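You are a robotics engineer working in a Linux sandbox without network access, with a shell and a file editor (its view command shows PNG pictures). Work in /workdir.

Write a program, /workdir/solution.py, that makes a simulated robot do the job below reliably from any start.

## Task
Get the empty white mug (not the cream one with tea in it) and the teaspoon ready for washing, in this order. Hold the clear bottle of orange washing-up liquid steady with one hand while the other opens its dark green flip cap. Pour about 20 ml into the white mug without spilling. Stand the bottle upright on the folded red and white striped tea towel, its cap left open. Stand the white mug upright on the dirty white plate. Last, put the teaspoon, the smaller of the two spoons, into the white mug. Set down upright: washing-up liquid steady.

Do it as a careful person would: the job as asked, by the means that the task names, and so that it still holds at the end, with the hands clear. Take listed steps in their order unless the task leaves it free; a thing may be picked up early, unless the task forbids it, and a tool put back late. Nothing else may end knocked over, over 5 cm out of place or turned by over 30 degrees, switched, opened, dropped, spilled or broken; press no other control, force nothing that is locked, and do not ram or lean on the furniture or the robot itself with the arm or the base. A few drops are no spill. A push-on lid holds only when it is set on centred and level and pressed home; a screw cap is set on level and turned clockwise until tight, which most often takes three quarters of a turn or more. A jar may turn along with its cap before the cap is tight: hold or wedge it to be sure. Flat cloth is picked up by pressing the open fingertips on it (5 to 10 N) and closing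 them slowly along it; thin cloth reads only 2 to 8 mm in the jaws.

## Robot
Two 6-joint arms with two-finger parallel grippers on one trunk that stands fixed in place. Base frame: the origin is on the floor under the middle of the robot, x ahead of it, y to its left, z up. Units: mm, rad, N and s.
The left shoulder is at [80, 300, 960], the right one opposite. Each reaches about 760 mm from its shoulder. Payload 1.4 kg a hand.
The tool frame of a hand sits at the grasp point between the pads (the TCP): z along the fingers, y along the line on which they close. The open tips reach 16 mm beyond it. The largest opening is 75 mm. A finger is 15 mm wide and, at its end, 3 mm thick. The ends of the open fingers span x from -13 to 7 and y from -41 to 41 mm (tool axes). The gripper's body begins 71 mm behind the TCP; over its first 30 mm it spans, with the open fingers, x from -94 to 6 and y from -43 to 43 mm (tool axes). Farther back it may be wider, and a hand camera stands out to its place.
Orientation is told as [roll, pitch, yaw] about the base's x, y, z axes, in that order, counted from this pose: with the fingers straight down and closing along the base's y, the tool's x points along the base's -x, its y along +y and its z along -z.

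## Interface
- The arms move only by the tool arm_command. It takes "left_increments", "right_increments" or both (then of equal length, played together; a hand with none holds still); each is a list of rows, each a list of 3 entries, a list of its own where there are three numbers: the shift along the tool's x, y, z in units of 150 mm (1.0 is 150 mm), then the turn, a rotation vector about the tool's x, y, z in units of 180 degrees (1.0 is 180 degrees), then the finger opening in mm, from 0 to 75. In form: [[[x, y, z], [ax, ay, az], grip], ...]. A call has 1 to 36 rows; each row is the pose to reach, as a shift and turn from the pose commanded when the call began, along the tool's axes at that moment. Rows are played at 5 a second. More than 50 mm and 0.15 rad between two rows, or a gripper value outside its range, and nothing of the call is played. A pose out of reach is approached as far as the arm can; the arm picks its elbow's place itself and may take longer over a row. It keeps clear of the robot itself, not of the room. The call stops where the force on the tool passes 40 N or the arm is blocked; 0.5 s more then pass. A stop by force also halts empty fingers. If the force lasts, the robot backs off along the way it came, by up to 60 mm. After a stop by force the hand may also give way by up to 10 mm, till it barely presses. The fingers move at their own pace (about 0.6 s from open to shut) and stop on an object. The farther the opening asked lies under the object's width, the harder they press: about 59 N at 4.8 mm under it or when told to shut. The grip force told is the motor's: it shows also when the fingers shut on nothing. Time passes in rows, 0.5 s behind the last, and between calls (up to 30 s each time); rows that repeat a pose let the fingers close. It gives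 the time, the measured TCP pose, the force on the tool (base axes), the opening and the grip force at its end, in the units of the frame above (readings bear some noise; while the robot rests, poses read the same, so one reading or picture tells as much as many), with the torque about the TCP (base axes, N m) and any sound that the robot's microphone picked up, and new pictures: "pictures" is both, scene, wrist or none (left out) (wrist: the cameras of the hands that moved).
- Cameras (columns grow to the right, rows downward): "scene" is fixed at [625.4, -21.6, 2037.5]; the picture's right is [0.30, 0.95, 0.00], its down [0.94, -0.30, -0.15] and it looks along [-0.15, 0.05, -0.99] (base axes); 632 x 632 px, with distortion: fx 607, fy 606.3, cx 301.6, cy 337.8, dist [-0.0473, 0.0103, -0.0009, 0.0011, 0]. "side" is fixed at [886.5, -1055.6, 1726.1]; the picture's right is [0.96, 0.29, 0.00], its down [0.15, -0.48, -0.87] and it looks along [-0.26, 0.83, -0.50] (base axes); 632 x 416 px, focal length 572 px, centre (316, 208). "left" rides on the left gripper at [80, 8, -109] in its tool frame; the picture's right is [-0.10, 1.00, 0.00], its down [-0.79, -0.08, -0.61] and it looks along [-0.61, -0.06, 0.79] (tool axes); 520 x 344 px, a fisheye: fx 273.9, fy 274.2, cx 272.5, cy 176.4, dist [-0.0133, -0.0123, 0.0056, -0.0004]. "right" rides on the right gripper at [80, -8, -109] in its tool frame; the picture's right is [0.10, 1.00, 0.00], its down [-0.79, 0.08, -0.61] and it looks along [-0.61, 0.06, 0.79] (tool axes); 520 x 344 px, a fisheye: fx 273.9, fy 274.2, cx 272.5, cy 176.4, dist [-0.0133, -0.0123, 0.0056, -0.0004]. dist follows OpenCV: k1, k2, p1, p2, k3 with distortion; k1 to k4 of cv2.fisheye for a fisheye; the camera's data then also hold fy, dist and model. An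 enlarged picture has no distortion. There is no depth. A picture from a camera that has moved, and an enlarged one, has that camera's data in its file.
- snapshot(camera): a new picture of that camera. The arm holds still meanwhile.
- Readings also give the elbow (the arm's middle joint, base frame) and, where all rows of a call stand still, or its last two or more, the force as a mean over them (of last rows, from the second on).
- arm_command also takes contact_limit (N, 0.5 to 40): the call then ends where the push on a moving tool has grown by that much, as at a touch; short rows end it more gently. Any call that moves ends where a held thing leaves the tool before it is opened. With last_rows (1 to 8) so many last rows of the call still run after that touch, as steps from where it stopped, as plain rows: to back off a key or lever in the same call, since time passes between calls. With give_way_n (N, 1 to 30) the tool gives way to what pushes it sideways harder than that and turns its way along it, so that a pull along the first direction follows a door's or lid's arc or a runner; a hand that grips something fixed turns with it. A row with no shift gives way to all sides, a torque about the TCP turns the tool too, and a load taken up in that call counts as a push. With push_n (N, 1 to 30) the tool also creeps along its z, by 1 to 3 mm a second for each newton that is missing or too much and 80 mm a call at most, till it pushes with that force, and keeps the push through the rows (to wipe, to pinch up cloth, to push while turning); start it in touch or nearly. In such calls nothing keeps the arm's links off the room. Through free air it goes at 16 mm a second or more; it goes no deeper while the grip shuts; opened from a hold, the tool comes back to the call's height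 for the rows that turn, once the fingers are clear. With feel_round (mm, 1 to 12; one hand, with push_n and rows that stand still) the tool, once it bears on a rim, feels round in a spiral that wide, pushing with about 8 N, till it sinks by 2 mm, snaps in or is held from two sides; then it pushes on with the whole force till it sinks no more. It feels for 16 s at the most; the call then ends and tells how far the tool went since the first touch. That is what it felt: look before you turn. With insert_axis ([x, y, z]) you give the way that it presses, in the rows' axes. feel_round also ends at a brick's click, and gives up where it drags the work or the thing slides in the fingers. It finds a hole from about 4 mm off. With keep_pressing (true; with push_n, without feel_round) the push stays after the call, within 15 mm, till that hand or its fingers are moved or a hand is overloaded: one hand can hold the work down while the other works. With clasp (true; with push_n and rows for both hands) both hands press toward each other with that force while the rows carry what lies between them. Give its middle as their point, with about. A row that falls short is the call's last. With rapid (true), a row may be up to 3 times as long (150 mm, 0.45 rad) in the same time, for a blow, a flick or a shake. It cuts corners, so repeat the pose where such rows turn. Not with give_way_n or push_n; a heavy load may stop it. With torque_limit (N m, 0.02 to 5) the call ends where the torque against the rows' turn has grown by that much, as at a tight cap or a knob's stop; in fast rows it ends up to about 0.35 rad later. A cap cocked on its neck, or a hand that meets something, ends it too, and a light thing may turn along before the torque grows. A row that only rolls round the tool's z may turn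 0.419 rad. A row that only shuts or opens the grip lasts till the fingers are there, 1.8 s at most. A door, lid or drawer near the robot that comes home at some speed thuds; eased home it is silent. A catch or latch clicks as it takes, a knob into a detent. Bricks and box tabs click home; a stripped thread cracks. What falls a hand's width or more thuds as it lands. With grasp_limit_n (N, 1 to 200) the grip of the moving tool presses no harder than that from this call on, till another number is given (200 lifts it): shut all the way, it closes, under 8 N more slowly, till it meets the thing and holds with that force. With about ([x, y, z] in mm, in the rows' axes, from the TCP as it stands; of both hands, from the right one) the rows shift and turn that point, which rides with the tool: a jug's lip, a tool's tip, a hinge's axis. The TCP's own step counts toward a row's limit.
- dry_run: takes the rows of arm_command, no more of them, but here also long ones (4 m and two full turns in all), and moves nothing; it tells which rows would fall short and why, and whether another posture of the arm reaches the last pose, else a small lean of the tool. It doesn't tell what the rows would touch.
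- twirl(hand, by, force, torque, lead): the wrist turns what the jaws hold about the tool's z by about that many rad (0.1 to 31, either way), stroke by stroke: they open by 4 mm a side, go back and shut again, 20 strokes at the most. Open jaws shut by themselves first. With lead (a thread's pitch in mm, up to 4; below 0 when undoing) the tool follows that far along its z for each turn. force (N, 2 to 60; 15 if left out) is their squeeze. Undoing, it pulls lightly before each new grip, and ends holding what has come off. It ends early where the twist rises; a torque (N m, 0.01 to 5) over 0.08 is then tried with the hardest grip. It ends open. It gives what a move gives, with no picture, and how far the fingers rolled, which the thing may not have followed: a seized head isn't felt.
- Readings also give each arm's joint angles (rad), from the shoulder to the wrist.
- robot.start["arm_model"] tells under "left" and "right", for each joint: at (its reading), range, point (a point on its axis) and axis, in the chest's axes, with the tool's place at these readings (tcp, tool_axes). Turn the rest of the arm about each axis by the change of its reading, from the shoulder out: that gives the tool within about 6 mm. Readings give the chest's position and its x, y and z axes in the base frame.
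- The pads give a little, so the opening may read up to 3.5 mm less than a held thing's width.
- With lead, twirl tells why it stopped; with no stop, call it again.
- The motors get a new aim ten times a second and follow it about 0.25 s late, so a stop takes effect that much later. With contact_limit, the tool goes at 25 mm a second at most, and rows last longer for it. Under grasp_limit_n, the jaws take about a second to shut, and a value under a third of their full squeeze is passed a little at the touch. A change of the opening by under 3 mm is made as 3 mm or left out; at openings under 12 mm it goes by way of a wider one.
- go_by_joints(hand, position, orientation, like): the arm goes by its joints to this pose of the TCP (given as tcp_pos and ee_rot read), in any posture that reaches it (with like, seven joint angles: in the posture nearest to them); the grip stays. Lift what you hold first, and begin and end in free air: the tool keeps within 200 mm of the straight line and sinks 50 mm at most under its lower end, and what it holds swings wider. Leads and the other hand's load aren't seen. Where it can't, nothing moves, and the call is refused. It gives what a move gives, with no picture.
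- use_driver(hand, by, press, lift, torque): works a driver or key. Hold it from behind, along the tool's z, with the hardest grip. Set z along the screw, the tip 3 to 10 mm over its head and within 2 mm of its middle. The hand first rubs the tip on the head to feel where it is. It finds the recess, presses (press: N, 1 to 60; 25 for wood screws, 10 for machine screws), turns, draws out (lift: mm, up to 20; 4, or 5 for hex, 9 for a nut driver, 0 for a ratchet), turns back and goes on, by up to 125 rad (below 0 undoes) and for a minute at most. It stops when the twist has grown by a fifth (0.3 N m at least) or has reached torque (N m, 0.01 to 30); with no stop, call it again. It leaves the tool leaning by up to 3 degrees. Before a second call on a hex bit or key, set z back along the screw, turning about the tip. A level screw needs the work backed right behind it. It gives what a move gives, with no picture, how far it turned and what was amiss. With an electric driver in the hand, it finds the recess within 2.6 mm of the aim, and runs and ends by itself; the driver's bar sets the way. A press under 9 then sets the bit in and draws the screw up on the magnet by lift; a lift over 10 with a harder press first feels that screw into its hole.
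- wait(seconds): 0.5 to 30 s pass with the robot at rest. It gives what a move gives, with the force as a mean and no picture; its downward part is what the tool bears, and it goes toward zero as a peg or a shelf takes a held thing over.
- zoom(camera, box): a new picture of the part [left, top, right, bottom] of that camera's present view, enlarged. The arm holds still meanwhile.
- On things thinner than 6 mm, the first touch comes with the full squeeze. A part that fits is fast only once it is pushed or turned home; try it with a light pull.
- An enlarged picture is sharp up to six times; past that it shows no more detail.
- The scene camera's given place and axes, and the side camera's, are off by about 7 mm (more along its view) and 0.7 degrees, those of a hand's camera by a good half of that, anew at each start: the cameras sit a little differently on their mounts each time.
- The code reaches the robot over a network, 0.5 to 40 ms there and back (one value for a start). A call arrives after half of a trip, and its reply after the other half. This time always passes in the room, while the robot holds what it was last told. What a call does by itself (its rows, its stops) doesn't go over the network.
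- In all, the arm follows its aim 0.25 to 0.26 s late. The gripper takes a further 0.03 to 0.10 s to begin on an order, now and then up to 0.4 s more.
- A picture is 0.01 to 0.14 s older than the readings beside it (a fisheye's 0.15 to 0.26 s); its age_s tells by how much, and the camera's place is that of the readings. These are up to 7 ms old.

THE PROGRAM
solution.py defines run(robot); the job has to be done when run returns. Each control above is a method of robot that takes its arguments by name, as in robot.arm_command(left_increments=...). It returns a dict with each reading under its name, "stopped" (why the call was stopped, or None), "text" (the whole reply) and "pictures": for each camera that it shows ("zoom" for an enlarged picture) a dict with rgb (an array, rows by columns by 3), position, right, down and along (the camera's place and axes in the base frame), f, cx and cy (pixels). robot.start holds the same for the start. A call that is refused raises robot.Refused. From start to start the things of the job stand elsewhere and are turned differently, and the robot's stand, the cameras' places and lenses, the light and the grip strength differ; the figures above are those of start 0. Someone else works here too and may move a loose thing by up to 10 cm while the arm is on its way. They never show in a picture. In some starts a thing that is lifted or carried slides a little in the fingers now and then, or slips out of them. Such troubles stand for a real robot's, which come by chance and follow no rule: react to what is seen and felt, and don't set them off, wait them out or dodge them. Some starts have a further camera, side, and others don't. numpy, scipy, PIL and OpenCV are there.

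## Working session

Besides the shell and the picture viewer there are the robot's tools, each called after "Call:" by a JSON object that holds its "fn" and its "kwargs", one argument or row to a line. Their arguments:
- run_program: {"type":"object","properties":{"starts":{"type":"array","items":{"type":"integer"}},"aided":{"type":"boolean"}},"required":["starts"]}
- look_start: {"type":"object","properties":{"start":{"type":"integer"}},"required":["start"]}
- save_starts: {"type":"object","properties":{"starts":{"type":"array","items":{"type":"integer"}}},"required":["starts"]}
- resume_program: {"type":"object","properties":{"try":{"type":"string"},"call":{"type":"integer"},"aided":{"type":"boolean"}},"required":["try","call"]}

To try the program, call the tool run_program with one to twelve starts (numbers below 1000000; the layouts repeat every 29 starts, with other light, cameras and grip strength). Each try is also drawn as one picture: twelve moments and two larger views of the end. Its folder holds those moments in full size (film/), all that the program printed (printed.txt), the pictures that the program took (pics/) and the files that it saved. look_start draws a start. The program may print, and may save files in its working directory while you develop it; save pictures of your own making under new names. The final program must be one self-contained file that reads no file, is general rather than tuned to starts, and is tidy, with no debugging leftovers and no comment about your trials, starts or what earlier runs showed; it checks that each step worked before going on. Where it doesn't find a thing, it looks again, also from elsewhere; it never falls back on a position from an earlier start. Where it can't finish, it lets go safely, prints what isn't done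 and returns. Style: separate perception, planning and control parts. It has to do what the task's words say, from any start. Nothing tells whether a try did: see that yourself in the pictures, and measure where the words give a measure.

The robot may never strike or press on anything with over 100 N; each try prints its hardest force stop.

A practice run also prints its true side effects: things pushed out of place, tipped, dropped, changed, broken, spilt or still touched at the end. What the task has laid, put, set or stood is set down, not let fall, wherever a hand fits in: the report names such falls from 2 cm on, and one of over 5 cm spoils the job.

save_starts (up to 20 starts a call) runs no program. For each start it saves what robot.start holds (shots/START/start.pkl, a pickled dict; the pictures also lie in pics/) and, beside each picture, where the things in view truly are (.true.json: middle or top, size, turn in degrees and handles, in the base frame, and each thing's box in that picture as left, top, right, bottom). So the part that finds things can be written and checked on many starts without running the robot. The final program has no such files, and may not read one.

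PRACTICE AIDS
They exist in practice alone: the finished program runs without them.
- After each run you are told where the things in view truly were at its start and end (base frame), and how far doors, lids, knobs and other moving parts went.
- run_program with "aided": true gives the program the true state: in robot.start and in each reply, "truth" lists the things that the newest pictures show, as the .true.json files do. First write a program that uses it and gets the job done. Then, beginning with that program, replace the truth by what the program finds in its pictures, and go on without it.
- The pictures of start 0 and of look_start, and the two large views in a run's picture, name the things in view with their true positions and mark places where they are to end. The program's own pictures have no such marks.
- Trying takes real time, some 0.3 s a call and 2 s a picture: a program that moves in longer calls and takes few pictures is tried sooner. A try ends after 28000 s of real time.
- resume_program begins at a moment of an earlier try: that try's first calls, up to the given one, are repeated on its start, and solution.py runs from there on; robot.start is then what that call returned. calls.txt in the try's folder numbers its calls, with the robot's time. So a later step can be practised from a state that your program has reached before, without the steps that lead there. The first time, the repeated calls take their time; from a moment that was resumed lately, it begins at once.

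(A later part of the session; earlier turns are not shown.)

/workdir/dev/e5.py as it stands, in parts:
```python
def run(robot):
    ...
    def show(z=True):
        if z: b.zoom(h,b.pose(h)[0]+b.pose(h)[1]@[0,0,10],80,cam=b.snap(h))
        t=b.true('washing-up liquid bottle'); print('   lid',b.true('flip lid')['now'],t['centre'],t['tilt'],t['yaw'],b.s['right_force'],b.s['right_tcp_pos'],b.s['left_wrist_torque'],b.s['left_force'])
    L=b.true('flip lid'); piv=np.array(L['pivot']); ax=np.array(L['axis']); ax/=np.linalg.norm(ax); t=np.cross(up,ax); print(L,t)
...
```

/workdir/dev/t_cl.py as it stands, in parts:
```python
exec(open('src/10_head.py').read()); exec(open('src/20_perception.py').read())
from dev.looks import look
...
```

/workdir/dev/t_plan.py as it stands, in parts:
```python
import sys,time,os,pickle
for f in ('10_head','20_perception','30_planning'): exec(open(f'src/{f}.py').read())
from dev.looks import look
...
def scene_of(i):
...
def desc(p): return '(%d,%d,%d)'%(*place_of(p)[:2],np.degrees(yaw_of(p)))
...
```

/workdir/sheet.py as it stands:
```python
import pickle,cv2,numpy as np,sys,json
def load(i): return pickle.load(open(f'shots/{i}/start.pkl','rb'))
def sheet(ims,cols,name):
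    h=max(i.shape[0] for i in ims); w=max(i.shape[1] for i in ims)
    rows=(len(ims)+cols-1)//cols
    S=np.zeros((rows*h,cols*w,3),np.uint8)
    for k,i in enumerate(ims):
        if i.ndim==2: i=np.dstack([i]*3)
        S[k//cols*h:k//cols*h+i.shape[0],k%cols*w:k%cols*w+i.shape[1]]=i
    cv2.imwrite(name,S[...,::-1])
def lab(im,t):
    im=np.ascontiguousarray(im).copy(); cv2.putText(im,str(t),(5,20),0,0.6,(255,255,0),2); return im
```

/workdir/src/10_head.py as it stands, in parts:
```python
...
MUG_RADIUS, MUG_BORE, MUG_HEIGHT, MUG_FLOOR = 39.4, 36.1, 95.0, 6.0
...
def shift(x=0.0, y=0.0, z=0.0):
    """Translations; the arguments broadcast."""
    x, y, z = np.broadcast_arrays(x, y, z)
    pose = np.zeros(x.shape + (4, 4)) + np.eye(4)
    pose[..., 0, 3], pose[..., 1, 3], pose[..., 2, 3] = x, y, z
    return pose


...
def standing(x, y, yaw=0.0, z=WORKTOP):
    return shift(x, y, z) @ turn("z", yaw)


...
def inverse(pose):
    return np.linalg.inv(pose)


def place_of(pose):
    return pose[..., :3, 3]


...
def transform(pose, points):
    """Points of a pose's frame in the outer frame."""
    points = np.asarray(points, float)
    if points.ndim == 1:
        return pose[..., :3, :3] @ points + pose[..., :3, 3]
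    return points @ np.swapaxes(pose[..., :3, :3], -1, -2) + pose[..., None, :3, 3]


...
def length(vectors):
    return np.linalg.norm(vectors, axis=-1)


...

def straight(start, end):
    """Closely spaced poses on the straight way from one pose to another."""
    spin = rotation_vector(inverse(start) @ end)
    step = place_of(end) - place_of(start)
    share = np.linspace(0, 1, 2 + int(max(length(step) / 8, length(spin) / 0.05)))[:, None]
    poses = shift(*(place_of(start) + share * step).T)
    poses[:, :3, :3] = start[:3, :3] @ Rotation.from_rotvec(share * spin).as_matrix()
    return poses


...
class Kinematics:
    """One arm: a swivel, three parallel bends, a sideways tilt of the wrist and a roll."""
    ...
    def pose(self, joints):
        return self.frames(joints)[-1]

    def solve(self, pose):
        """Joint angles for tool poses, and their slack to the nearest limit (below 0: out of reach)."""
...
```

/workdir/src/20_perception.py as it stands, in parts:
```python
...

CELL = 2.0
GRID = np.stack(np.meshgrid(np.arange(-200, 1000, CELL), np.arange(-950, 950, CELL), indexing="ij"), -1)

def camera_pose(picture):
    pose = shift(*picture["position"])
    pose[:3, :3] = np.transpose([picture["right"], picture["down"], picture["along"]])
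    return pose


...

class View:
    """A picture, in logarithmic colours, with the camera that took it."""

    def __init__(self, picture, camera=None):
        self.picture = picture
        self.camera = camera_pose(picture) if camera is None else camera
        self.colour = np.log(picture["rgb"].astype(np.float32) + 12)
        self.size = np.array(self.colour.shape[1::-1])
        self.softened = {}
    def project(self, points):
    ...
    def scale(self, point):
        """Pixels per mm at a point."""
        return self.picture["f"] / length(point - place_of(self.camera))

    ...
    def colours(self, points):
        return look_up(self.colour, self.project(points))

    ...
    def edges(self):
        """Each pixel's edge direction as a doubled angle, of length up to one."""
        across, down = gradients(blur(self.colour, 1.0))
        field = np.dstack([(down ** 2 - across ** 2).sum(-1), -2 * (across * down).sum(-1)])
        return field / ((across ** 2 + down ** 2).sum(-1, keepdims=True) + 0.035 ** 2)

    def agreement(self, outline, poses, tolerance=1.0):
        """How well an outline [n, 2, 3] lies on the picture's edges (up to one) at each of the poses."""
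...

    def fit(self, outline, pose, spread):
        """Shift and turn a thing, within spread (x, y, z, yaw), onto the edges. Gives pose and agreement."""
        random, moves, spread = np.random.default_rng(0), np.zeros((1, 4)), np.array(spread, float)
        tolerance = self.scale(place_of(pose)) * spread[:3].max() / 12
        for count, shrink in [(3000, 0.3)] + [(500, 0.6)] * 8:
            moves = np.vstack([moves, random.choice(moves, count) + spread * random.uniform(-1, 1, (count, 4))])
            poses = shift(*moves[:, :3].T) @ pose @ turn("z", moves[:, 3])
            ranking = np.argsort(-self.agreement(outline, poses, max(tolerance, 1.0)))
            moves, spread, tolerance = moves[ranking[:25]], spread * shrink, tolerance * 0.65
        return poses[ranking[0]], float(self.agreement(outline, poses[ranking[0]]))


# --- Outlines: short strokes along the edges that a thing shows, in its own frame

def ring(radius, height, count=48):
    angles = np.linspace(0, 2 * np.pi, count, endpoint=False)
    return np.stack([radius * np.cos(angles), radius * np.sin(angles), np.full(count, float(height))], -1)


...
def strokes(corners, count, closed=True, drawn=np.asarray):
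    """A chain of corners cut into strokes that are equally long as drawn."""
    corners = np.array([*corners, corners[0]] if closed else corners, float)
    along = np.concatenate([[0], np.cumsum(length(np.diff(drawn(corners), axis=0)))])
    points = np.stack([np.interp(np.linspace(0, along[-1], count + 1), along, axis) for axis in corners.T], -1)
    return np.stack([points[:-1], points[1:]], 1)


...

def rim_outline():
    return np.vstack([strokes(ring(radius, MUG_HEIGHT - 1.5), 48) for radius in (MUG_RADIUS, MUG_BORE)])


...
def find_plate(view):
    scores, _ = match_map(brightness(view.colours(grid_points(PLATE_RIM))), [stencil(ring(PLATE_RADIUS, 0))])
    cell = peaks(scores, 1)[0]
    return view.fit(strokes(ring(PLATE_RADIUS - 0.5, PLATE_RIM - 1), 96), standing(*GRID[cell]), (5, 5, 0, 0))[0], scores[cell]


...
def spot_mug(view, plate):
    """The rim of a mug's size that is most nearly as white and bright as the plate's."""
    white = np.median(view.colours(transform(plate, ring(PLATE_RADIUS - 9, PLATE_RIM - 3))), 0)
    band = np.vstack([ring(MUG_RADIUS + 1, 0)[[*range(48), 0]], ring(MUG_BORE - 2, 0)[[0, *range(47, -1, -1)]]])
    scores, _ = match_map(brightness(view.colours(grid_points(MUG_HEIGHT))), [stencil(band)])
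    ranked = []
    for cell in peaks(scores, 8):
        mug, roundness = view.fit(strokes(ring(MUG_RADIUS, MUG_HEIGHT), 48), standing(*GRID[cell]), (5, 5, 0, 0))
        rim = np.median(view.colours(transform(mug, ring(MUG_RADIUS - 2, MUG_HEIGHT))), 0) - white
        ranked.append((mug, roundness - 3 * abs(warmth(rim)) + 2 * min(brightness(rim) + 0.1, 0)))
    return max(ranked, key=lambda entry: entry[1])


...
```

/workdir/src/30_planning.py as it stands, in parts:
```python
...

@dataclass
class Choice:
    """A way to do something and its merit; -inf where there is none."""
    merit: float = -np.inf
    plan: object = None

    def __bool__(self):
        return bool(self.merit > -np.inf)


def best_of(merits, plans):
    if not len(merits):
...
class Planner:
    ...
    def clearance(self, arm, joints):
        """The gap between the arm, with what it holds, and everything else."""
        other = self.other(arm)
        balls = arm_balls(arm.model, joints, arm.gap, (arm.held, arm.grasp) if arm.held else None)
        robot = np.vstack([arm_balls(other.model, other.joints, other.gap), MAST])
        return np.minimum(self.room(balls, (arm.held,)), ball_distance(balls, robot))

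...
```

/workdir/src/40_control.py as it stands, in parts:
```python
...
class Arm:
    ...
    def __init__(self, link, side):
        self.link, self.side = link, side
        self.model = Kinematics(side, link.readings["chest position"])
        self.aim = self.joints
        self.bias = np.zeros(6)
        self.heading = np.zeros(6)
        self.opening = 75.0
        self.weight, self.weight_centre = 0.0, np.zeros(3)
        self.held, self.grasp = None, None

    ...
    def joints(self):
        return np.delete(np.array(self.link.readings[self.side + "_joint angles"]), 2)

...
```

View /workdir/view/a.png

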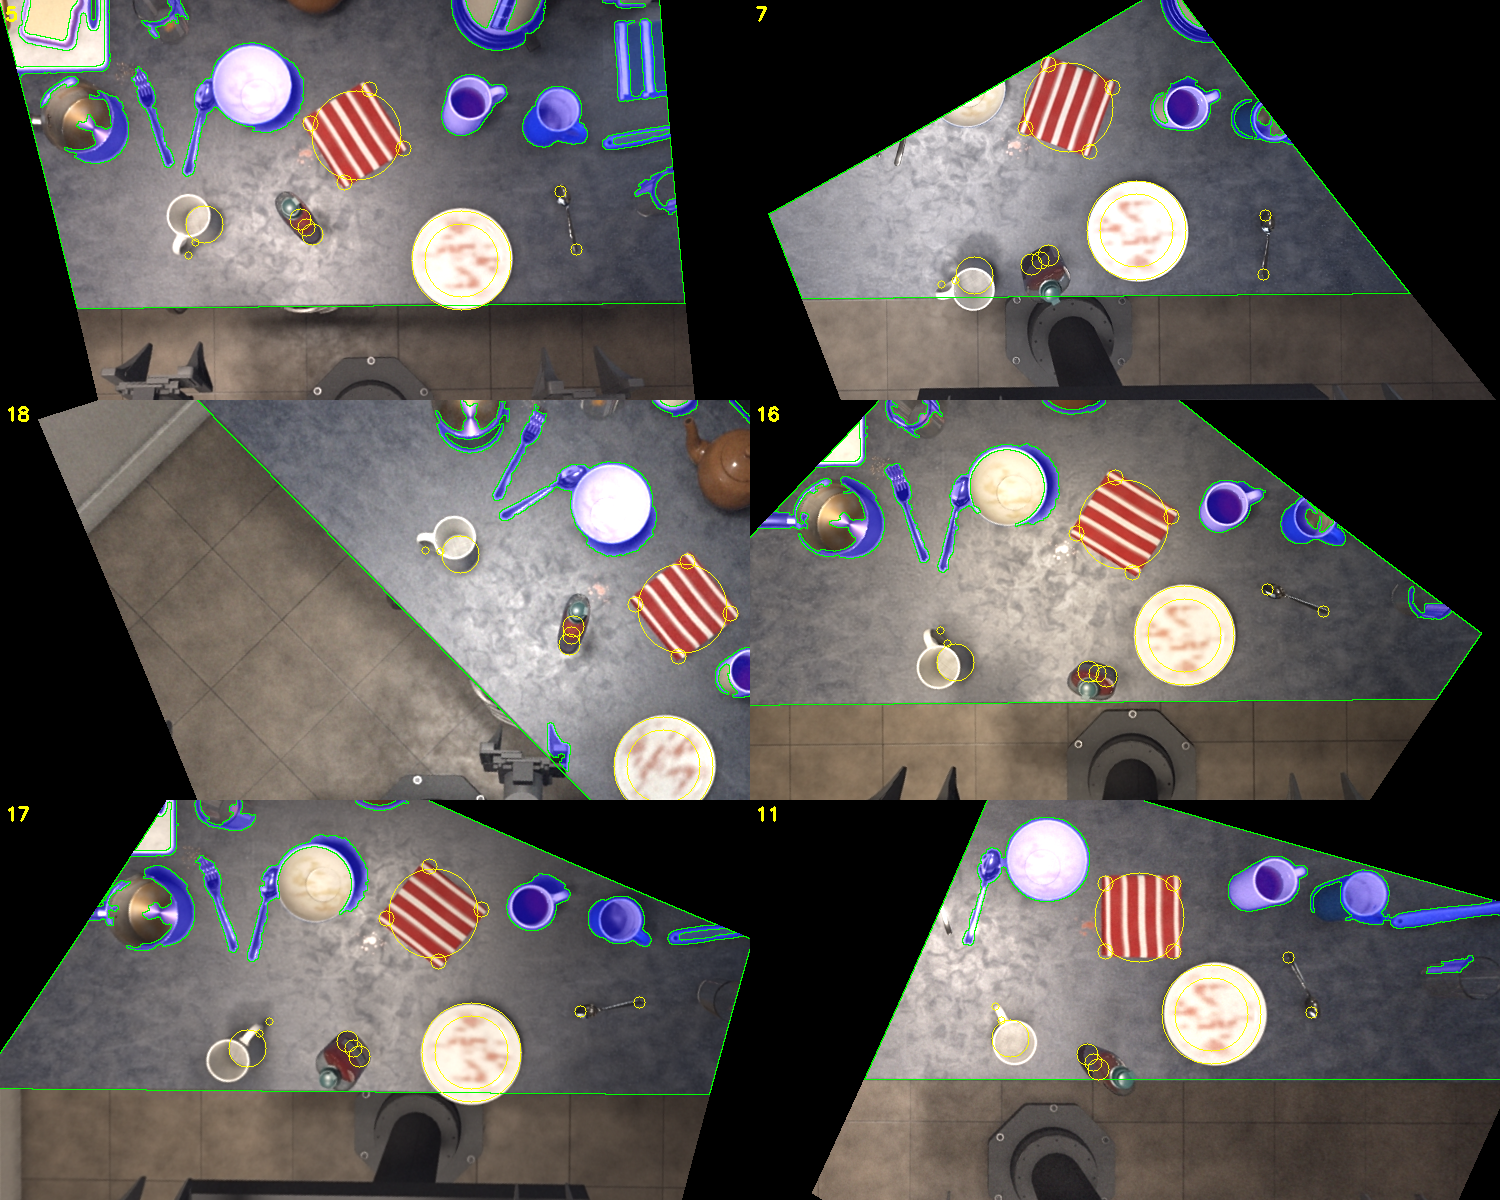

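```bash
cd /workdir && export PYTHONPATH=$PYTHONPATH:.; cat > /tmp/d1.py <<'EOF'
from dev.t_plan import *
old=Planner._way
def way(self,arm,start,goal,vias,weights,wanted,solve):
    try: return old(self,arm,start,goal,vias,weights,wanted,solve)
    except Trouble:
        s=np.linspace(start,goal,14); j,sl=solve(s); print(arm.side,arm.held,start,goal); print(' slack',sl); print(' clear',self.clearance(arm,j)); print(j[[0,-1]])
        j,sl=solve(vias); print(' vias ok',(sl>0).sum(),((sl>0)&(self.clearance(arm,j)>7)).sum())
        raise
Planner._way=way
for i in (4,6,12,13,10,19):
    sc,off=scene_of(i); print(i,{k:desc(p) for k,p in sc.poses.items()}); print(sim(sc,off))
EOF
python3 /tmp/d1.py
```

```text
4 {'bottle': '(559,162,2)', 'mug': '(557,385,-20)', 'plate': '(531,-104,0)', 'towel': '(796,30,10)', 'spoon': '(511,-335,144)'}
left bottle [618.67 505.43 937.    -0.47] [784.83  34.38 940.    -0.35]
 slack [0.21 0.31 0.4  0.5  0.6  0.7  0.8  0.89 0.98 1.01 0.89 0.74 0.54 0.24]
 clear [ 34.    34.23  26.84   3.61 -16.51   0.17  -9.03  29.37  18.63  17.48  24.07  20.54  20.77  21.  ]
[[-0.64  0.51  1.6  -0.54  0.46  0.  ]
 [ 0.38  1.03  0.7  -0.16  1.6  -0.  ]]
 vias ok 205 129
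L:b y12 p0 open(504,70,-81) a-9 2.4| VIA(544,80,-51) L:b y-51 p0 pour y-26 p0 1.5| FAIL the left arm finds no clear way
6 {'bottle': '(484,15,-10)', 'mug': '(501,165,33)', 'plate': '(474,-176,0)', 'towel': '(754,-60,35)', 'spoon': '(499,-380,-158)'}
left bottle [536.75 295.64 937.    -0.26] [730.07 -47.5  940.    -0.49]
 slack [0.75 0.8  0.85 0.86 0.87 0.89 0.91 0.95 0.98 1.03 0.89 0.71 0.48 0.12]
 clear [ 34.    30.36  10.64 -11.84 -11.87 -16.68  -7.7   -7.44  -8.07  19.11  21.07  20.54  20.77  21.  ]
[[-0.13 -0.05  2.31 -0.69  1.18  0.  ]
 [ 0.48  1.09  0.58 -0.1   1.56  0.  ]]
 vias ok 240 133
L:b y-10 p0 open(400,-12,-80) a-19 2.5| pour y-15 p0 1.5| FAIL the left arm finds no clear way
12 {'bottle': '(494,95,16)', 'mug': '(635,339,-147)', 'plate': '(582,-176,0)', 'towel': '(774,-30,0)', 'spoon': '(622,-340,166)'}
left bottle [600.15 470.14 937.     0.26] [743.97 -16.33 940.    -0.42]
 slack [0.89 0.89 0.89 0.9  0.91 0.93 0.95 0.97 1.01 1.   0.86 0.7  0.47 0.11]
 clear [ 34.    34.23  -3.87 -13.74 -20.98  -5.98  28.79  35.62  35.85  36.08  35.33  20.54  20.77  21.  ]
[[-0.34  0.27  1.95 -0.65  1.49  0.  ]
 [ 0.43  1.09  0.57 -0.09  1.58 -0.  ]]
 vias ok 223 161
R:b y16 p0 open(516,132,95) a19 2.1| VIA(530,174,11) L:b y11 p0 pour y14 p0 1.6| FAIL the left arm finds no clear way
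13 {'bottle': '(483,157,70)', 'mug': '(608,282,-167)', 'plate': '(539,-119,0)', 'towel': '(752,4,75)', 'spoon': '(540,-389,86)'}
left bottle [622.95 417.16 937.    -0.1 ] [746.5    6.39 940.    -0.42]
 slack [0.88 0.9  0.91 0.92 0.93 0.95 0.96 0.99 1.02 0.98 0.86 0.72 0.54 0.29]
 clear [ 32.55  10.84  -6.94 -13.66 -22.78 -15.6  -18.66   2.22  22.23  28.64  20.36  20.54  20.77  21.  ]
[[-0.34  0.31  1.9  -0.63  1.13  0.  ]
 [ 0.41  1.    0.76 -0.18  1.56  0.  ]]
 vias ok 225 129
R:b y70 p0 open(506,194,99) a19 2.0| VIA(546,194,6) L:b y6 p0 pour y-5 p0 1.7| FAIL the left arm finds no clear way
10 {'bottle': '(480,127,-15)', 'mug': '(472,272,-171)', 'plate': '(499,-119,0)', 'towel': '(756,8,80)', 'spoon': '(515,-309,160)'}
left bottle [538.    70.   932.    -0.11] [493.65 405.67 937.    -0.16]
 slack [0.84 0.83 0.82 0.77 0.72 0.68 0.65 0.63 0.62 0.62 0.62 0.63 0.66 0.68]
 clear [ 29.    29.38  29.77  30.15  30.54  13.44 -10.76 -16.94  -7.86 -23.76  -2.71  22.34  33.62  34.  ]
[[ 0.6   0.16  2.1  -0.69  2.06 -0.  ]
 [-0.49 -0.12  2.37 -0.68  0.92  0.  ]]
 vias ok 264 179
R:b y-5 p0 open(508,56,75) a29 1.8| VIA(538,70,-6) L:b y-6 p0 FAIL the left arm finds no clear way
19 {'bottle': '(551,183,38)', 'mug': '(510,387,168)', 'plate': '(487,-138,0)', 'towel': '(752,8,80)', 'spoon': '(538,-392,-83)'}
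left bottle [504.   212.   932.     0.38] [565.01 510.93 937.    -0.42]
 slack [0.53 0.68 0.73 0.72 0.72 0.74 0.78 0.83 0.82 0.68 0.55 0.43 0.32 0.21]
 clear [ 29.    29.38  29.77  30.15  23.67  -0.68 -24.74 -14.39 -11.99 -23.94   0.17  24.58  33.62  34.  ]
[[ 0.42  0.02  2.26 -0.71  2.37 -0.  ]
 [-0.69  0.52  1.58 -0.54  0.46  0.  ]]
 vias ok 250 148
R:b y38 p0 open(454,176,97) a29 2.0| VIA(504,212,21) L:b y21 p0 FAIL the left arm finds no clear way
```

```bash
cd /workdir && cat dev/e7.py dev/c1.py dev/handview.py pics.py; ls runs/013*/pics runs/014*/pics | head -50; python3 - <<'EOF'
from sheet import *
ims=[]
for i in (0,3,7,12):
    d=load(i)
    ims.append(lab(cv2.resize(d['pictures']['right']['rgb'],None,fx=1.5,fy=1.5,interpolation=cv2.INTER_CUBIC),i))
sheet(ims,2,'view/a.png')
EOF
```

```text
def run(robot):
    b=Bot2(robot); b.grip['right']=0; b.grip['left']=60
    h='right'; up=np.array([0,0,1.])
    b.bias[h]=np.array([0,-69,-9,-114,-16,14])*1e-3
    b.cmd[h]=fk(h,b.q(h)+np.array([1.42,-68.92,-8.88,-114.16,-16.21,14.22])*1e-3)[:2]
    b.snap('right'); b.snap('scene'); b.snap('side')
    P=np.array([560,20,1080.]); R=aim(40,3)
    b.move(h,P,R,fix=2)
    def level():
        b.upd(robot.wait(seconds=2)); c=b.snap('right'); robot.zoom(camera='right',box=[190,110,350,270])
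        t=b.true('washing-up liquid bottle'); print('   ',b.s['t'],t['centre'],t['tilt'],b.pose(h)[0],b.s['right_force'],b.s['right_opening'])
    def rolls(a):
        o=b.upd(robot.arm_command(right_increments=[[[0,0,0],[0,0,-x/180],0] for x in a])); return o
    level()
    for tilt,hold in (TH,):
        rolls([20,40,60,70]); t0=b.s['t']
        d=tilt-70+2.5
        rolls(list(np.linspace(0,d,4)[1:])); t1=b.s['t']
        b.upd(robot.wait(seconds=hold)); b.zoom('scene',P+[-70,80,-60],60); b.snap('right'); tr=b.true('washing-up liquid bottle'); t2=b.s['t']; q7=b.q(h)[5]
        rolls(list(-np.linspace(0,d,4)[1:])); t3=b.s['t']
        rolls([-20,-40,-60,-70]); print(tilt,tr,deg(q7),t0,t1,t2,t3); level(); b.zoom('scene',P+[-70,80,-60],60)
import pickle
def run(robot):
    link=Link(robot); arms=[Arm(link,s) for s in ('left','right')]; out={}
    for a in arms:
        a.glide(shift(-30,0,125)@a.pose,BRISK)
        a.follow(np.linspace(a.joints,PARKED,30),BRISK)
    r=link.call('snapshot',camera='scene'); c=r['pictures']['scene']; out['scene']=c; out['truth']=r['truth']; out['q']=[a.joints for a in arms]
    def pr(X):
        d=np.asarray(X,float)-c['position']; x,y,z=d@c['right'],d@c['down'],d@c['along']; x/=z;y/=z; g=1-0.047*(x*x+y*y); return c['cx']+c['f']*x*g,c['cy']+c['f']*y*g
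    for t in r['truth']:
        n=t['name']
        if n=='mug' and ('mug' in out or abs(t['foot_top_z'][1]-995)>2): continue
        if n in ('washing-up liquid bottle','mug','teaspoon'):
            u,v=pr(t['centre']); h=55; u=np.clip(u,h,632-h); v=np.clip(v,h,632-h)
            out[n]=link.call('zoom',camera='scene',box=[int(u-h),int(v-h),int(u+h),int(v+h)])['pictures']['zoom']
    pickle.dump(out,open('look.pkl','wb'))
exec(open('/workdir/dev/lib0.py').read())
from sheet import *
L=pickle.load(open('runs/022_start0/hand.pkl','rb'))
ims=[]
for k,(p,R,q,g,z,s,w) in enumerate(L):
    z={a:np.array(b) if isinstance(b,list) else b for a,b in z.items()}
    # orthophoto in the horizontal tool plane through the middle of the hand
    u,v=np.meshgrid(np.arange(-280,50,0.36),np.arange(-150,130,0.36))
    e=R[:,0] if k in (1,3) else R[:,1]; off=np.zeros(3) if k in (1,3) else R[:,0]*-40
    X=p+off+u[...,None]*R[:,2]+v[...,None]*e
    m=proj(z,X).astype(np.float32); im=cv2.remap(z['rgb'],m[...,0],m[...,1],1); im=np.clip(255*(im/255.)**0.6,0,255).astype(np.uint8)
    for a in range(-280,50,20):
        x=int((a+280)/0.36); cv2.line(im,(x,0),(x,im.shape[0]),(255,255,0) if a%100==0 else (0,160,0),1); cv2.putText(im,str(a),(x+1,12),0,0.4,(255,255,0))
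    for a in range(-140,130,20):
        y=int((a+150)/0.36); cv2.line(im,(0,y),(im.shape[1],y),(255,255,0) if a%100==0 else (0,160,0),1); cv2.putText(im,str(a),(1,y),0,0.4,(255,255,0))
    ims.append(im)
sheet(ims,2,'view/a.png')
import sys,glob,os
from sheet import *
d=sys.argv[1]
if not os.path.isdir(d): d=sorted(glob.glob('runs/'+d+'*'))[-1]
cols=int(sys.argv[2]); fs=sorted(glob.glob(d+'/pics/*.png'))
fs=[f for f in fs if not os.path.basename(f).startswith('000')]
sel=sys.argv[3:] 
if sel:
    out=[]
    for x in sel:
        if ':' in x: a,b=x.split(':'); out+=[f for f in fs if int(a or 0)<=int(os.path.basename(f).split('_')[0])<=int(b or 9999)]
        else: out+=[f for f in fs if x in os.path.basename(f)]
    fs=out
ims=[lab(cv2.imread(f)[...,::-1],os.path.basename(f)[:-4]) for f in fs]
print(len(ims)); sheet(ims,cols,'view/a.png')
im=cv2.imread('view/a.png'); s=min(1,1900/max(im.shape[:2])); cv2.imwrite('view/a.png',cv2.resize(im,None,fx=s,fy=s,interpolation=cv2.INTER_AREA))
runs/013_start14/pics:
022_left.json
022_left.png
023_scene.json
023_scene.png
038_left.json
038_left.png
039_zoom.json
039_zoom.png
040_zoom.json
040_zoom.png
043_left.json
043_left.png
044_zoom.json
044_zoom.png
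047_left.json
047_left.png
048_zoom.json
048_zoom.png
051_left.json
051_left.png
052_zoom.json
052_zoom.png
054_left.json
054_left.png
055_zoom.json
055_zoom.png
058_left.json
058_left.png
059_zoom.json
059_zoom.png
061_left.json
061_left.png
062_zoom.json
062_zoom.png
064_left.json
064_left.png
065_zoom.json
065_zoom.png

runs/014_start14/pics:
062_left.json
062_left.png
063_scene.json
063_scene.png
066_left.json
066_left.png
067_zoom.json
067_zoom.png
069_left.json
```

View /workdir/view/a.png

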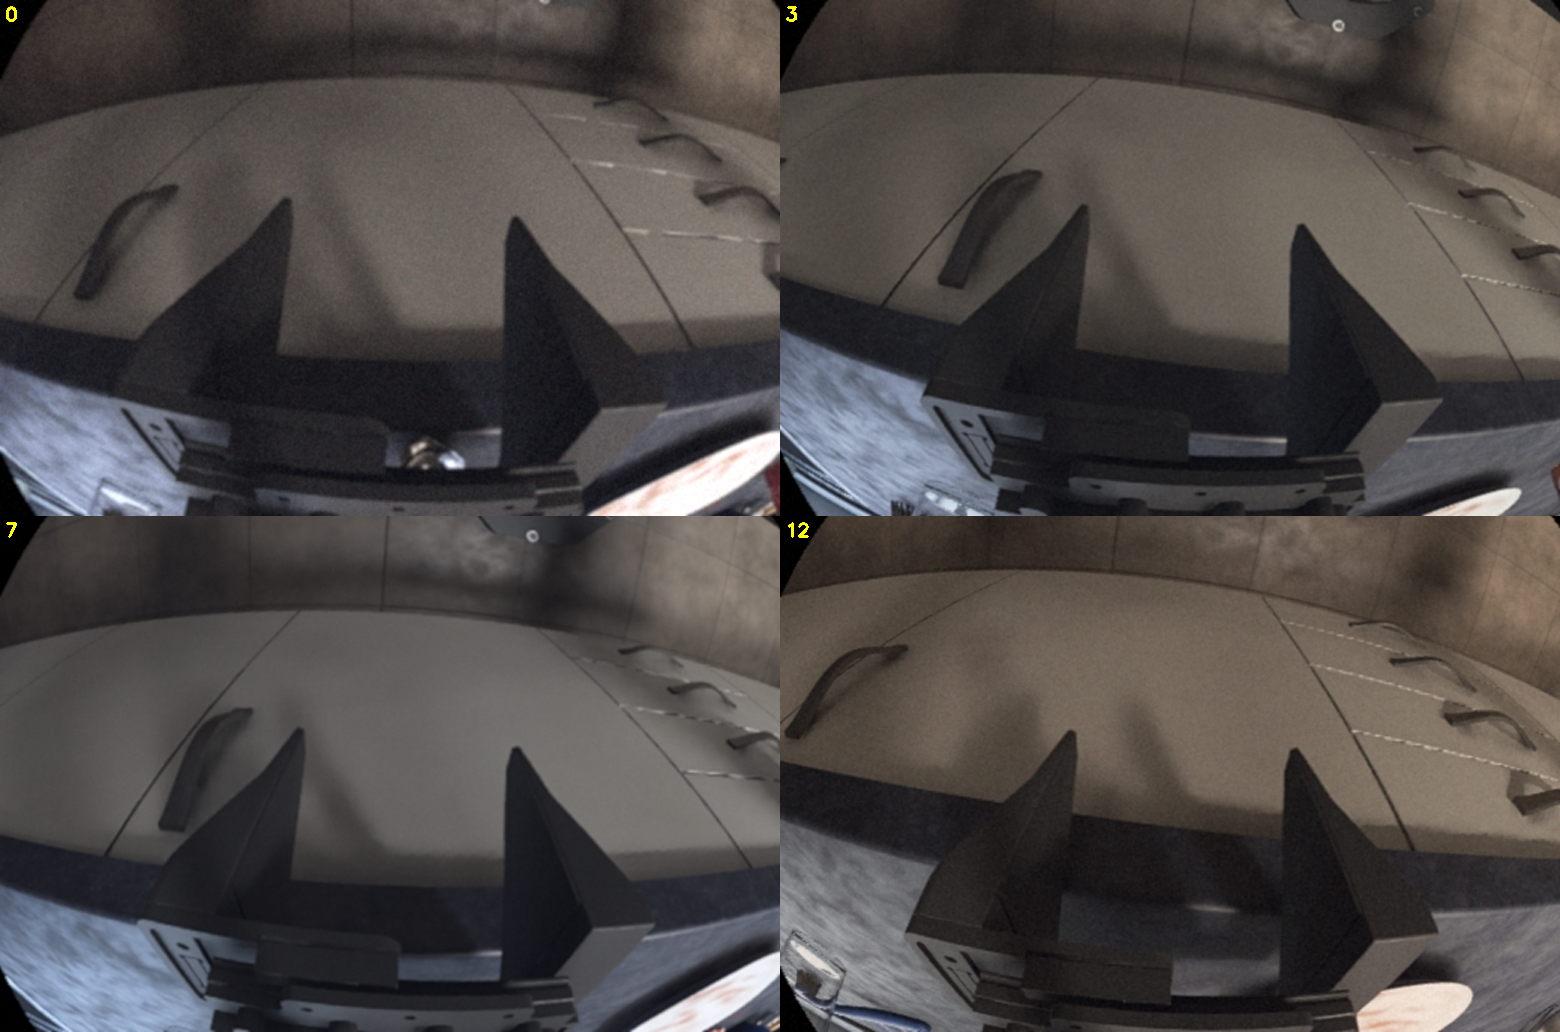

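```bash
cd /workdir && export PYTHONPATH=$PYTHONPATH:.; cat > /tmp/f1.py <<'EOF'
for f in ('10_head','20_perception'): exec(open(f'src/{f}.py').read())
from sheet import *
np.set_printoptions(precision=1,suppress=True,linewidth=200)
ims=[]
for side in ('left','right'):
    acc=[];acc2=[]
    for i in (3,7,12):
        d=load(i); k=Kinematics(side,d['chest position']); tool=k.pose(np.delete(d[side+'_joint angles'],2))
        v=View(d['pictures'][side]); 
        print(side,place_of(tool)-d[side+'_tcp_pos'],place_of(inverse(tool)@v.camera))
    # ortho on plane x=6.5 (y,z) and on y=+-37.5 (x,z)
    y,z=np.meshgrid(np.arange(-80,80,.25),np.arange(30,-80,-.25))
    for i in (7,12):
        d=load(i); tool=k.pose(np.delete(d[side+'_joint angles'],2)); v=View(d['pictures'][side])
        im=np.uint8(((np.exp(v.colours(transform(tool,np.dstack([y*0+6.5,y,z]))))-12)*2.2).clip(0,255)).copy()
        for a in range(-80,81,10): cv2.line(im,(int((a+80)*4),0),(int((a+80)*4),440),(0,120,0),1); cv2.putText(im,str(a),(int((a+80)*4),435),0,.35,(255,255,0))
        for a in range(-80,31,10): cv2.line(im,(0,int((30-a)*4)),(640,int((30-a)*4)),(0,120,0),1); cv2.putText(im,str(a),(0,int((30-a)*4)),0,.35,(255,255,0))
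        ims.append(im)
        x=y-40
        im=np.uint8(((np.exp(v.colours(transform(tool,np.dstack([x,y*0+37.5*(1 if i==7 else -1),z]))))-12)*2.2).clip(0,255)).copy()
        for a in range(-80,81,10): cv2.line(im,(int((a+80)*4),0),(int((a+80)*4),440),(0,120,0),1); cv2.putText(im,str(a-40),(int((a+80)*4),435),0,.35,(255,255,0))
        for a in range(-80,31,10): cv2.line(im,(0,int((30-a)*4)),(640,int((30-a)*4)),(0,120,0),1); cv2.putText(im,str(a),(0,int((30-a)*4)),0,.35,(255,255,0))
        ims.append(im)
sheet(ims[:6],2,'view/a.png')
EOF
python3 /tmp/f1.py
```

```text
left [0.8 0.4 0.4] [  80.6    7.  -109.5]
left [ 0.2 -0.   0.2] [  79.8    8.3 -109.6]
left [-0.   0.4  0.3] [  79.6    7.6 -109.4]
right [ 0.4  0.3 -0.2] [  80.5   -8.  -108.5]
right [ 0.1  0.3 -0.3] [  80.3   -8.  -108.7]
right [ 0.2 -0.1  0.8] [  80.4   -7.7 -107.7]
```

View /workdir/view/a.png

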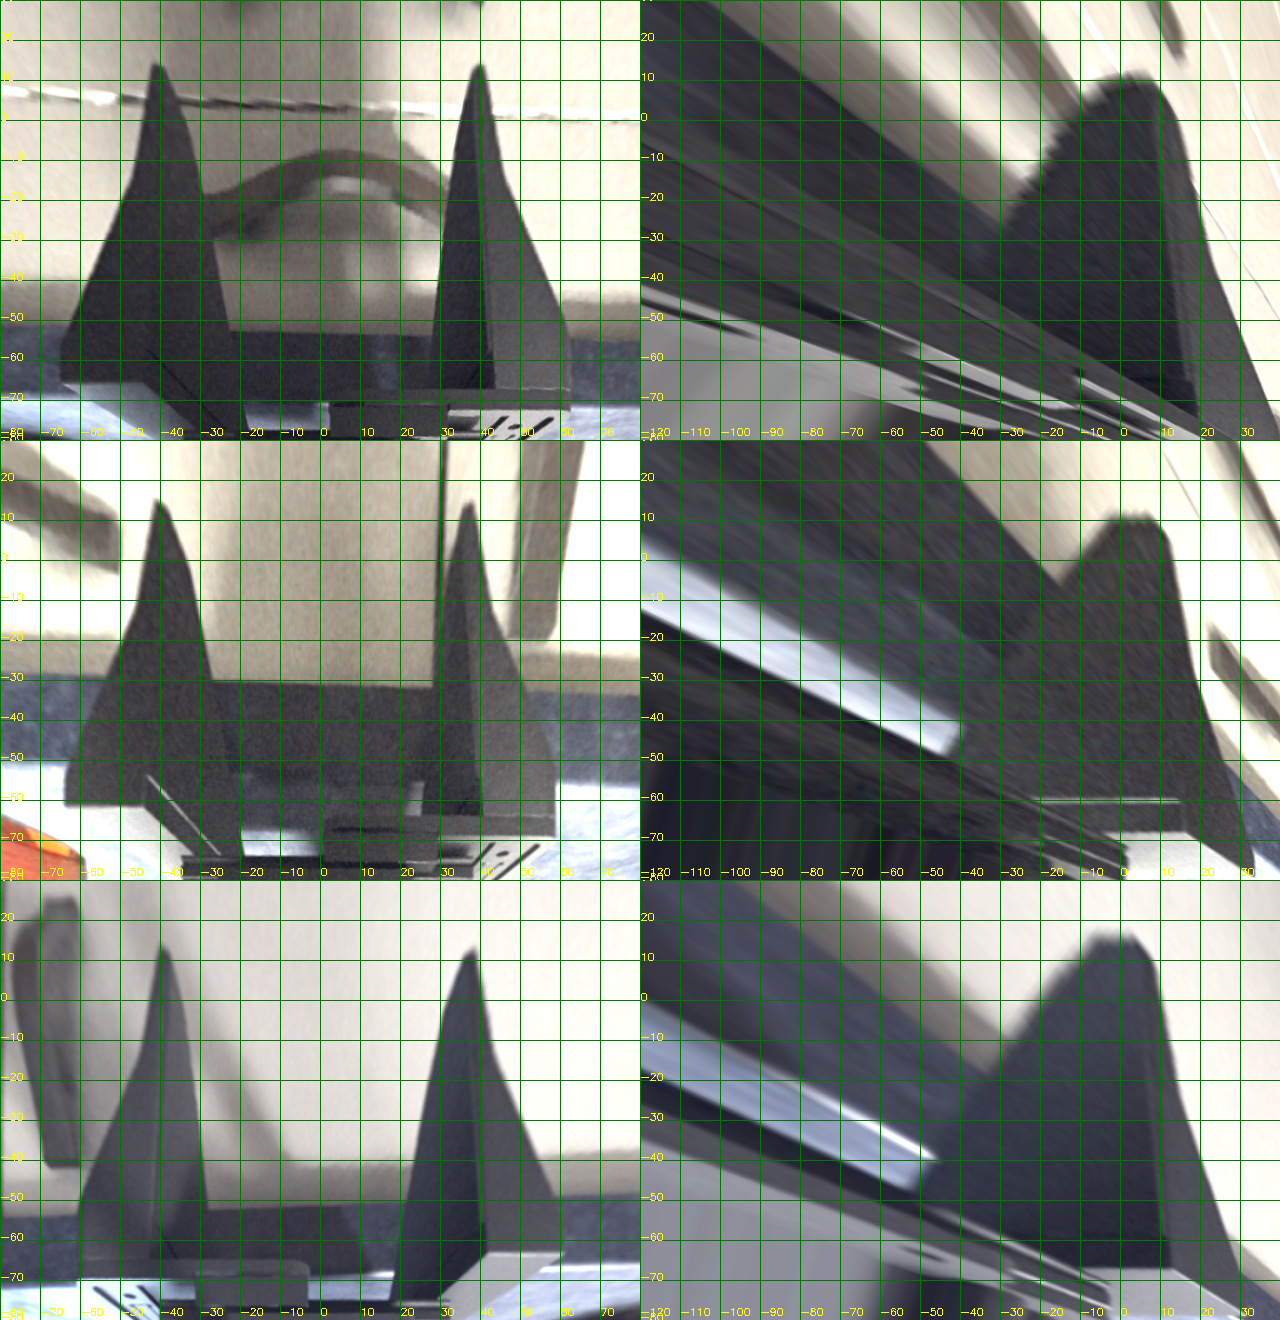

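```bash
cd /workdir && export PYTHONPATH=$PYTHONPATH:.; python3 - <<'EOF'
s=open('src/10_head.py').read()
s=s.replace('''def straight(start, end):''','''def nudged(pose, centre, twists):
    """A pose after a shift and a turn about a centre, both in the outer frame's axes: [..., 6]."""
    moves = shift(*np.moveaxis(centre + twists[..., :3], -1, 0))
    moves[..., :3, :3] = Rotation.from_rotvec(twists[..., 3:]).as_matrix()
    return moves @ shift(*-centre) @ pose


def straight(start, end):''')
open('src/10_head.py','w').write(s)
s=open('src/20_perception.py').read()
old=s[s.index('    def fit(self'):s.index('# --- Outlines')]
new='''    def fit(self, outline, pose, sideways, upward=0.0, yaw=0.0, tilt=0.0):
        """Shift and turn a thing, by about so much at most, till its outline lies on the edges."""
        random, twists = np.random.default_rng(0), np.zeros((1, 6))
        spread = np.array([sideways, sideways, upward, tilt, tilt, yaw], float)
        centre = transform(pose, outline.mean((0, 1)))
        tolerance = self.scale(centre) * sideways / 12
        for count, shrink in [(4000, 0.4)] + [(500, 0.66)] * 10:
            twists = np.vstack([twists, random.choice(twists, count) + spread * random.uniform(-1, 1, (count, 6))])
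            ranking = np.argsort(-self.agreement(outline, nudged(pose, centre, twists), max(tolerance, 1.0)))
            twists, spread, tolerance = twists[ranking[:25]], spread * shrink, tolerance * 0.7
        found = nudged(pose, centre, twists[0])
        return Sighting(found, float(self.agreement(outline, found)), centre, twists[0],
                        self.information(outline, found))

    def information(self, outline, pose):
        """The inverse covariance of a twist that was fitted with this outline."""
        ends = self.project(transform(pose, outline.reshape(-1, 3))).reshape(-1, 2, 2)
        normals = (ends[:, 1] - ends[:, 0])[:, ::-1] * [1, -1]
        middles, steps = outline.mean(1), np.array([1, 1, 1, 0.01, 0.01, 0.01])
        moved = self.project(transform(nudged(pose, transform(pose, middles.mean(0)), np.diag(steps)), middles))
        rates = ((moved - self.project(transform(pose, middles))) * normals).sum(-1) / (length(normals) + 1e-9)
        rates /= steps[:, None] * self.scale(transform(pose, middles.mean(0))) * OUTLINE_ERROR
        return rates @ rates.T / len(outline)


'''
s=s.replace(old,new)
s=s.replace('''class View:''','''@dataclass
class Sighting:
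    """A thing's pose as fitted, and the twist about centre that led there from the pose expected."""
    pose: np.ndarray
    score: float
    centre: np.ndarray = None
    twist: np.ndarray = None
    information: np.ndarray = None


class View:''')
s=s.replace('CELL = 2.0\n','CELL, OUTLINE_ERROR = 2.0, 0.35\n')
s=s.replace('''def rim_outline():''','''def finger_outline(opening):
    corners = np.array([(6.5, 23, -53), (6.5, 8, -13), (6.5, 3.5, 16), (6.5, 0, 16), (-8, 0, 16), (-19, 0, 0), (-44, 0, -33)])
    edge = strokes(corners + [0, opening / 2, 0], 60, closed=False)
    return np.vstack([edge, edge * [1, -1, 1]])


def rim_outline():''')
s=s.replace('''standing(*GRID[cell]), (5, 5, 0, 0))[0], scores[cell]''','''standing(*GRID[cell]), 5).pose, scores[cell]''')
s=s.replace('''        mug, roundness = view.fit(strokes(ring(MUG_RADIUS, MUG_HEIGHT), 48), standing(*GRID[cell]), (5, 5, 0, 0))
        rim = np.median(view.colours(transform(mug, ring(MUG_RADIUS - 2, MUG_HEIGHT))), 0) - white
        ranked.append((mug, roundness - 3''','''        mug = view.fit(strokes(ring(MUG_RADIUS, MUG_HEIGHT), 48), standing(*GRID[cell]), 5)
        rim = np.median(view.colours(transform(mug.pose, ring(MUG_RADIUS - 2, MUG_HEIGHT))), 0) - white
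        ranked.append((mug.pose, mug.score - 3''')
open('src/20_perception.py','w').write(s)
EOF
cat > /tmp/f2.py <<'EOF'
for f in ('10_head','20_perception'): exec(open(f'src/{f}.py').read())
from sheet import *
np.set_printoptions(precision=2,suppress=True,linewidth=200)
ims=[];R=[]
for side in ('left','right'):
    for i in range(20):
        d=load(i); k=Kinematics(side,d['chest position']); tool=k.pose(np.delete(d[side+'_joint angles'],2))
        p=d['pictures'][side]; v=View(p,inverse(tool)@camera_pose(p)); o=finger_outline(d[side+'_opening'])
        s=v.fit(o,np.eye(4),7,7,0.02,0.02); R.append([*s.twist,s.score])
        if i in (0,5,9,18):
            im=cv2.resize(p['rgb'][100:290,80:470],None,fx=2,fy=2,interpolation=cv2.INTER_CUBIC); im=np.uint8((im*1.8).clip(0,255))
            for u in v.project(transform(s.pose,o[:,0])): cv2.circle(im,(int((u[0]-80)*2+1),int((u[1]-100)*2+1)),1,(0,255,0),-1)
            ims.append(lab(im,'%d %.2f'%(i,s.score)))
R=np.array(R); R[:,3:6]*=57.3; print(R[::2]); print(R[:20].mean(0),R[20:].mean(0),R.std(0),R.min(0))
sheet(ims,2,'view/a.png')
EOF
time python3 /tmp/f2.py
```

```text
[[ 5.22 -0.34 -8.09  0.24 -1.24 -0.04  0.71]
 [-0.91  5.17 -2.48  0.17 -1.21  0.08  0.73]
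 [-0.17  3.3  -7.66 -0.37 -1.59 -0.88  0.74]
 [-4.59 -0.01  3.47 -0.42 -1.47 -0.38  0.63]
 [ 6.32 -4.53 -4.48 -0.97 -0.92 -0.66  0.6 ]
 [-4.45 -4.25  0.65  0.27 -1.48  0.3   0.8 ]
 [-1.07 -2.26  1.83  0.87 -1.28  0.22  0.61]
 [-0.93 -1.72 -0.2  -0.62 -1.27 -0.82  0.81]
 [ 0.73  0.55 -5.08  0.04 -1.45 -0.24  0.74]
 [ 2.51 -0.3  -0.32 -0.37 -1.21 -0.88  0.92]
 [ 7.51 -3.72 -6.49 -0.33 -1.07 -0.82  0.8 ]
 [ 1.32  0.21 -3.42 -0.18 -1.73 -1.36  0.8 ]
 [-6.9   2.04  1.43 -0.01 -1.6   0.61  0.8 ]
 [-3.36 -4.95  0.34  0.56 -1.52  0.72  0.67]
 [-3.04 -3.98  2.06  0.19 -1.38  0.08  0.61]
 [ 2.53 -2.95 -5.06  0.39 -1.86  0.24  0.83]
 [ 1.27 -1.87 -6.73  0.37 -1.44  0.09  0.67]
 [ 2.6  -0.97 -5.3   0.02 -1.54 -0.41  0.74]
 [ 1.8   1.16  0.98  0.1  -1.23  0.04  0.82]
 [-3.87  0.27  3.09 -0.1  -0.93  0.26  0.79]]
[ 0.78 -0.36 -3.18  0.03 -1.36 -0.34  0.73] [ 1.2  -1.01 -1.59  0.01 -1.38 -0.03  0.77] [3.57 2.61 3.86 0.42 0.26 0.52 0.07] [ -6.9   -5.1  -11.22  -0.97  -1.94  -1.36   0.6 ]
real	0m4.545s
user	0m4.426s
sys	0m0.360s
```

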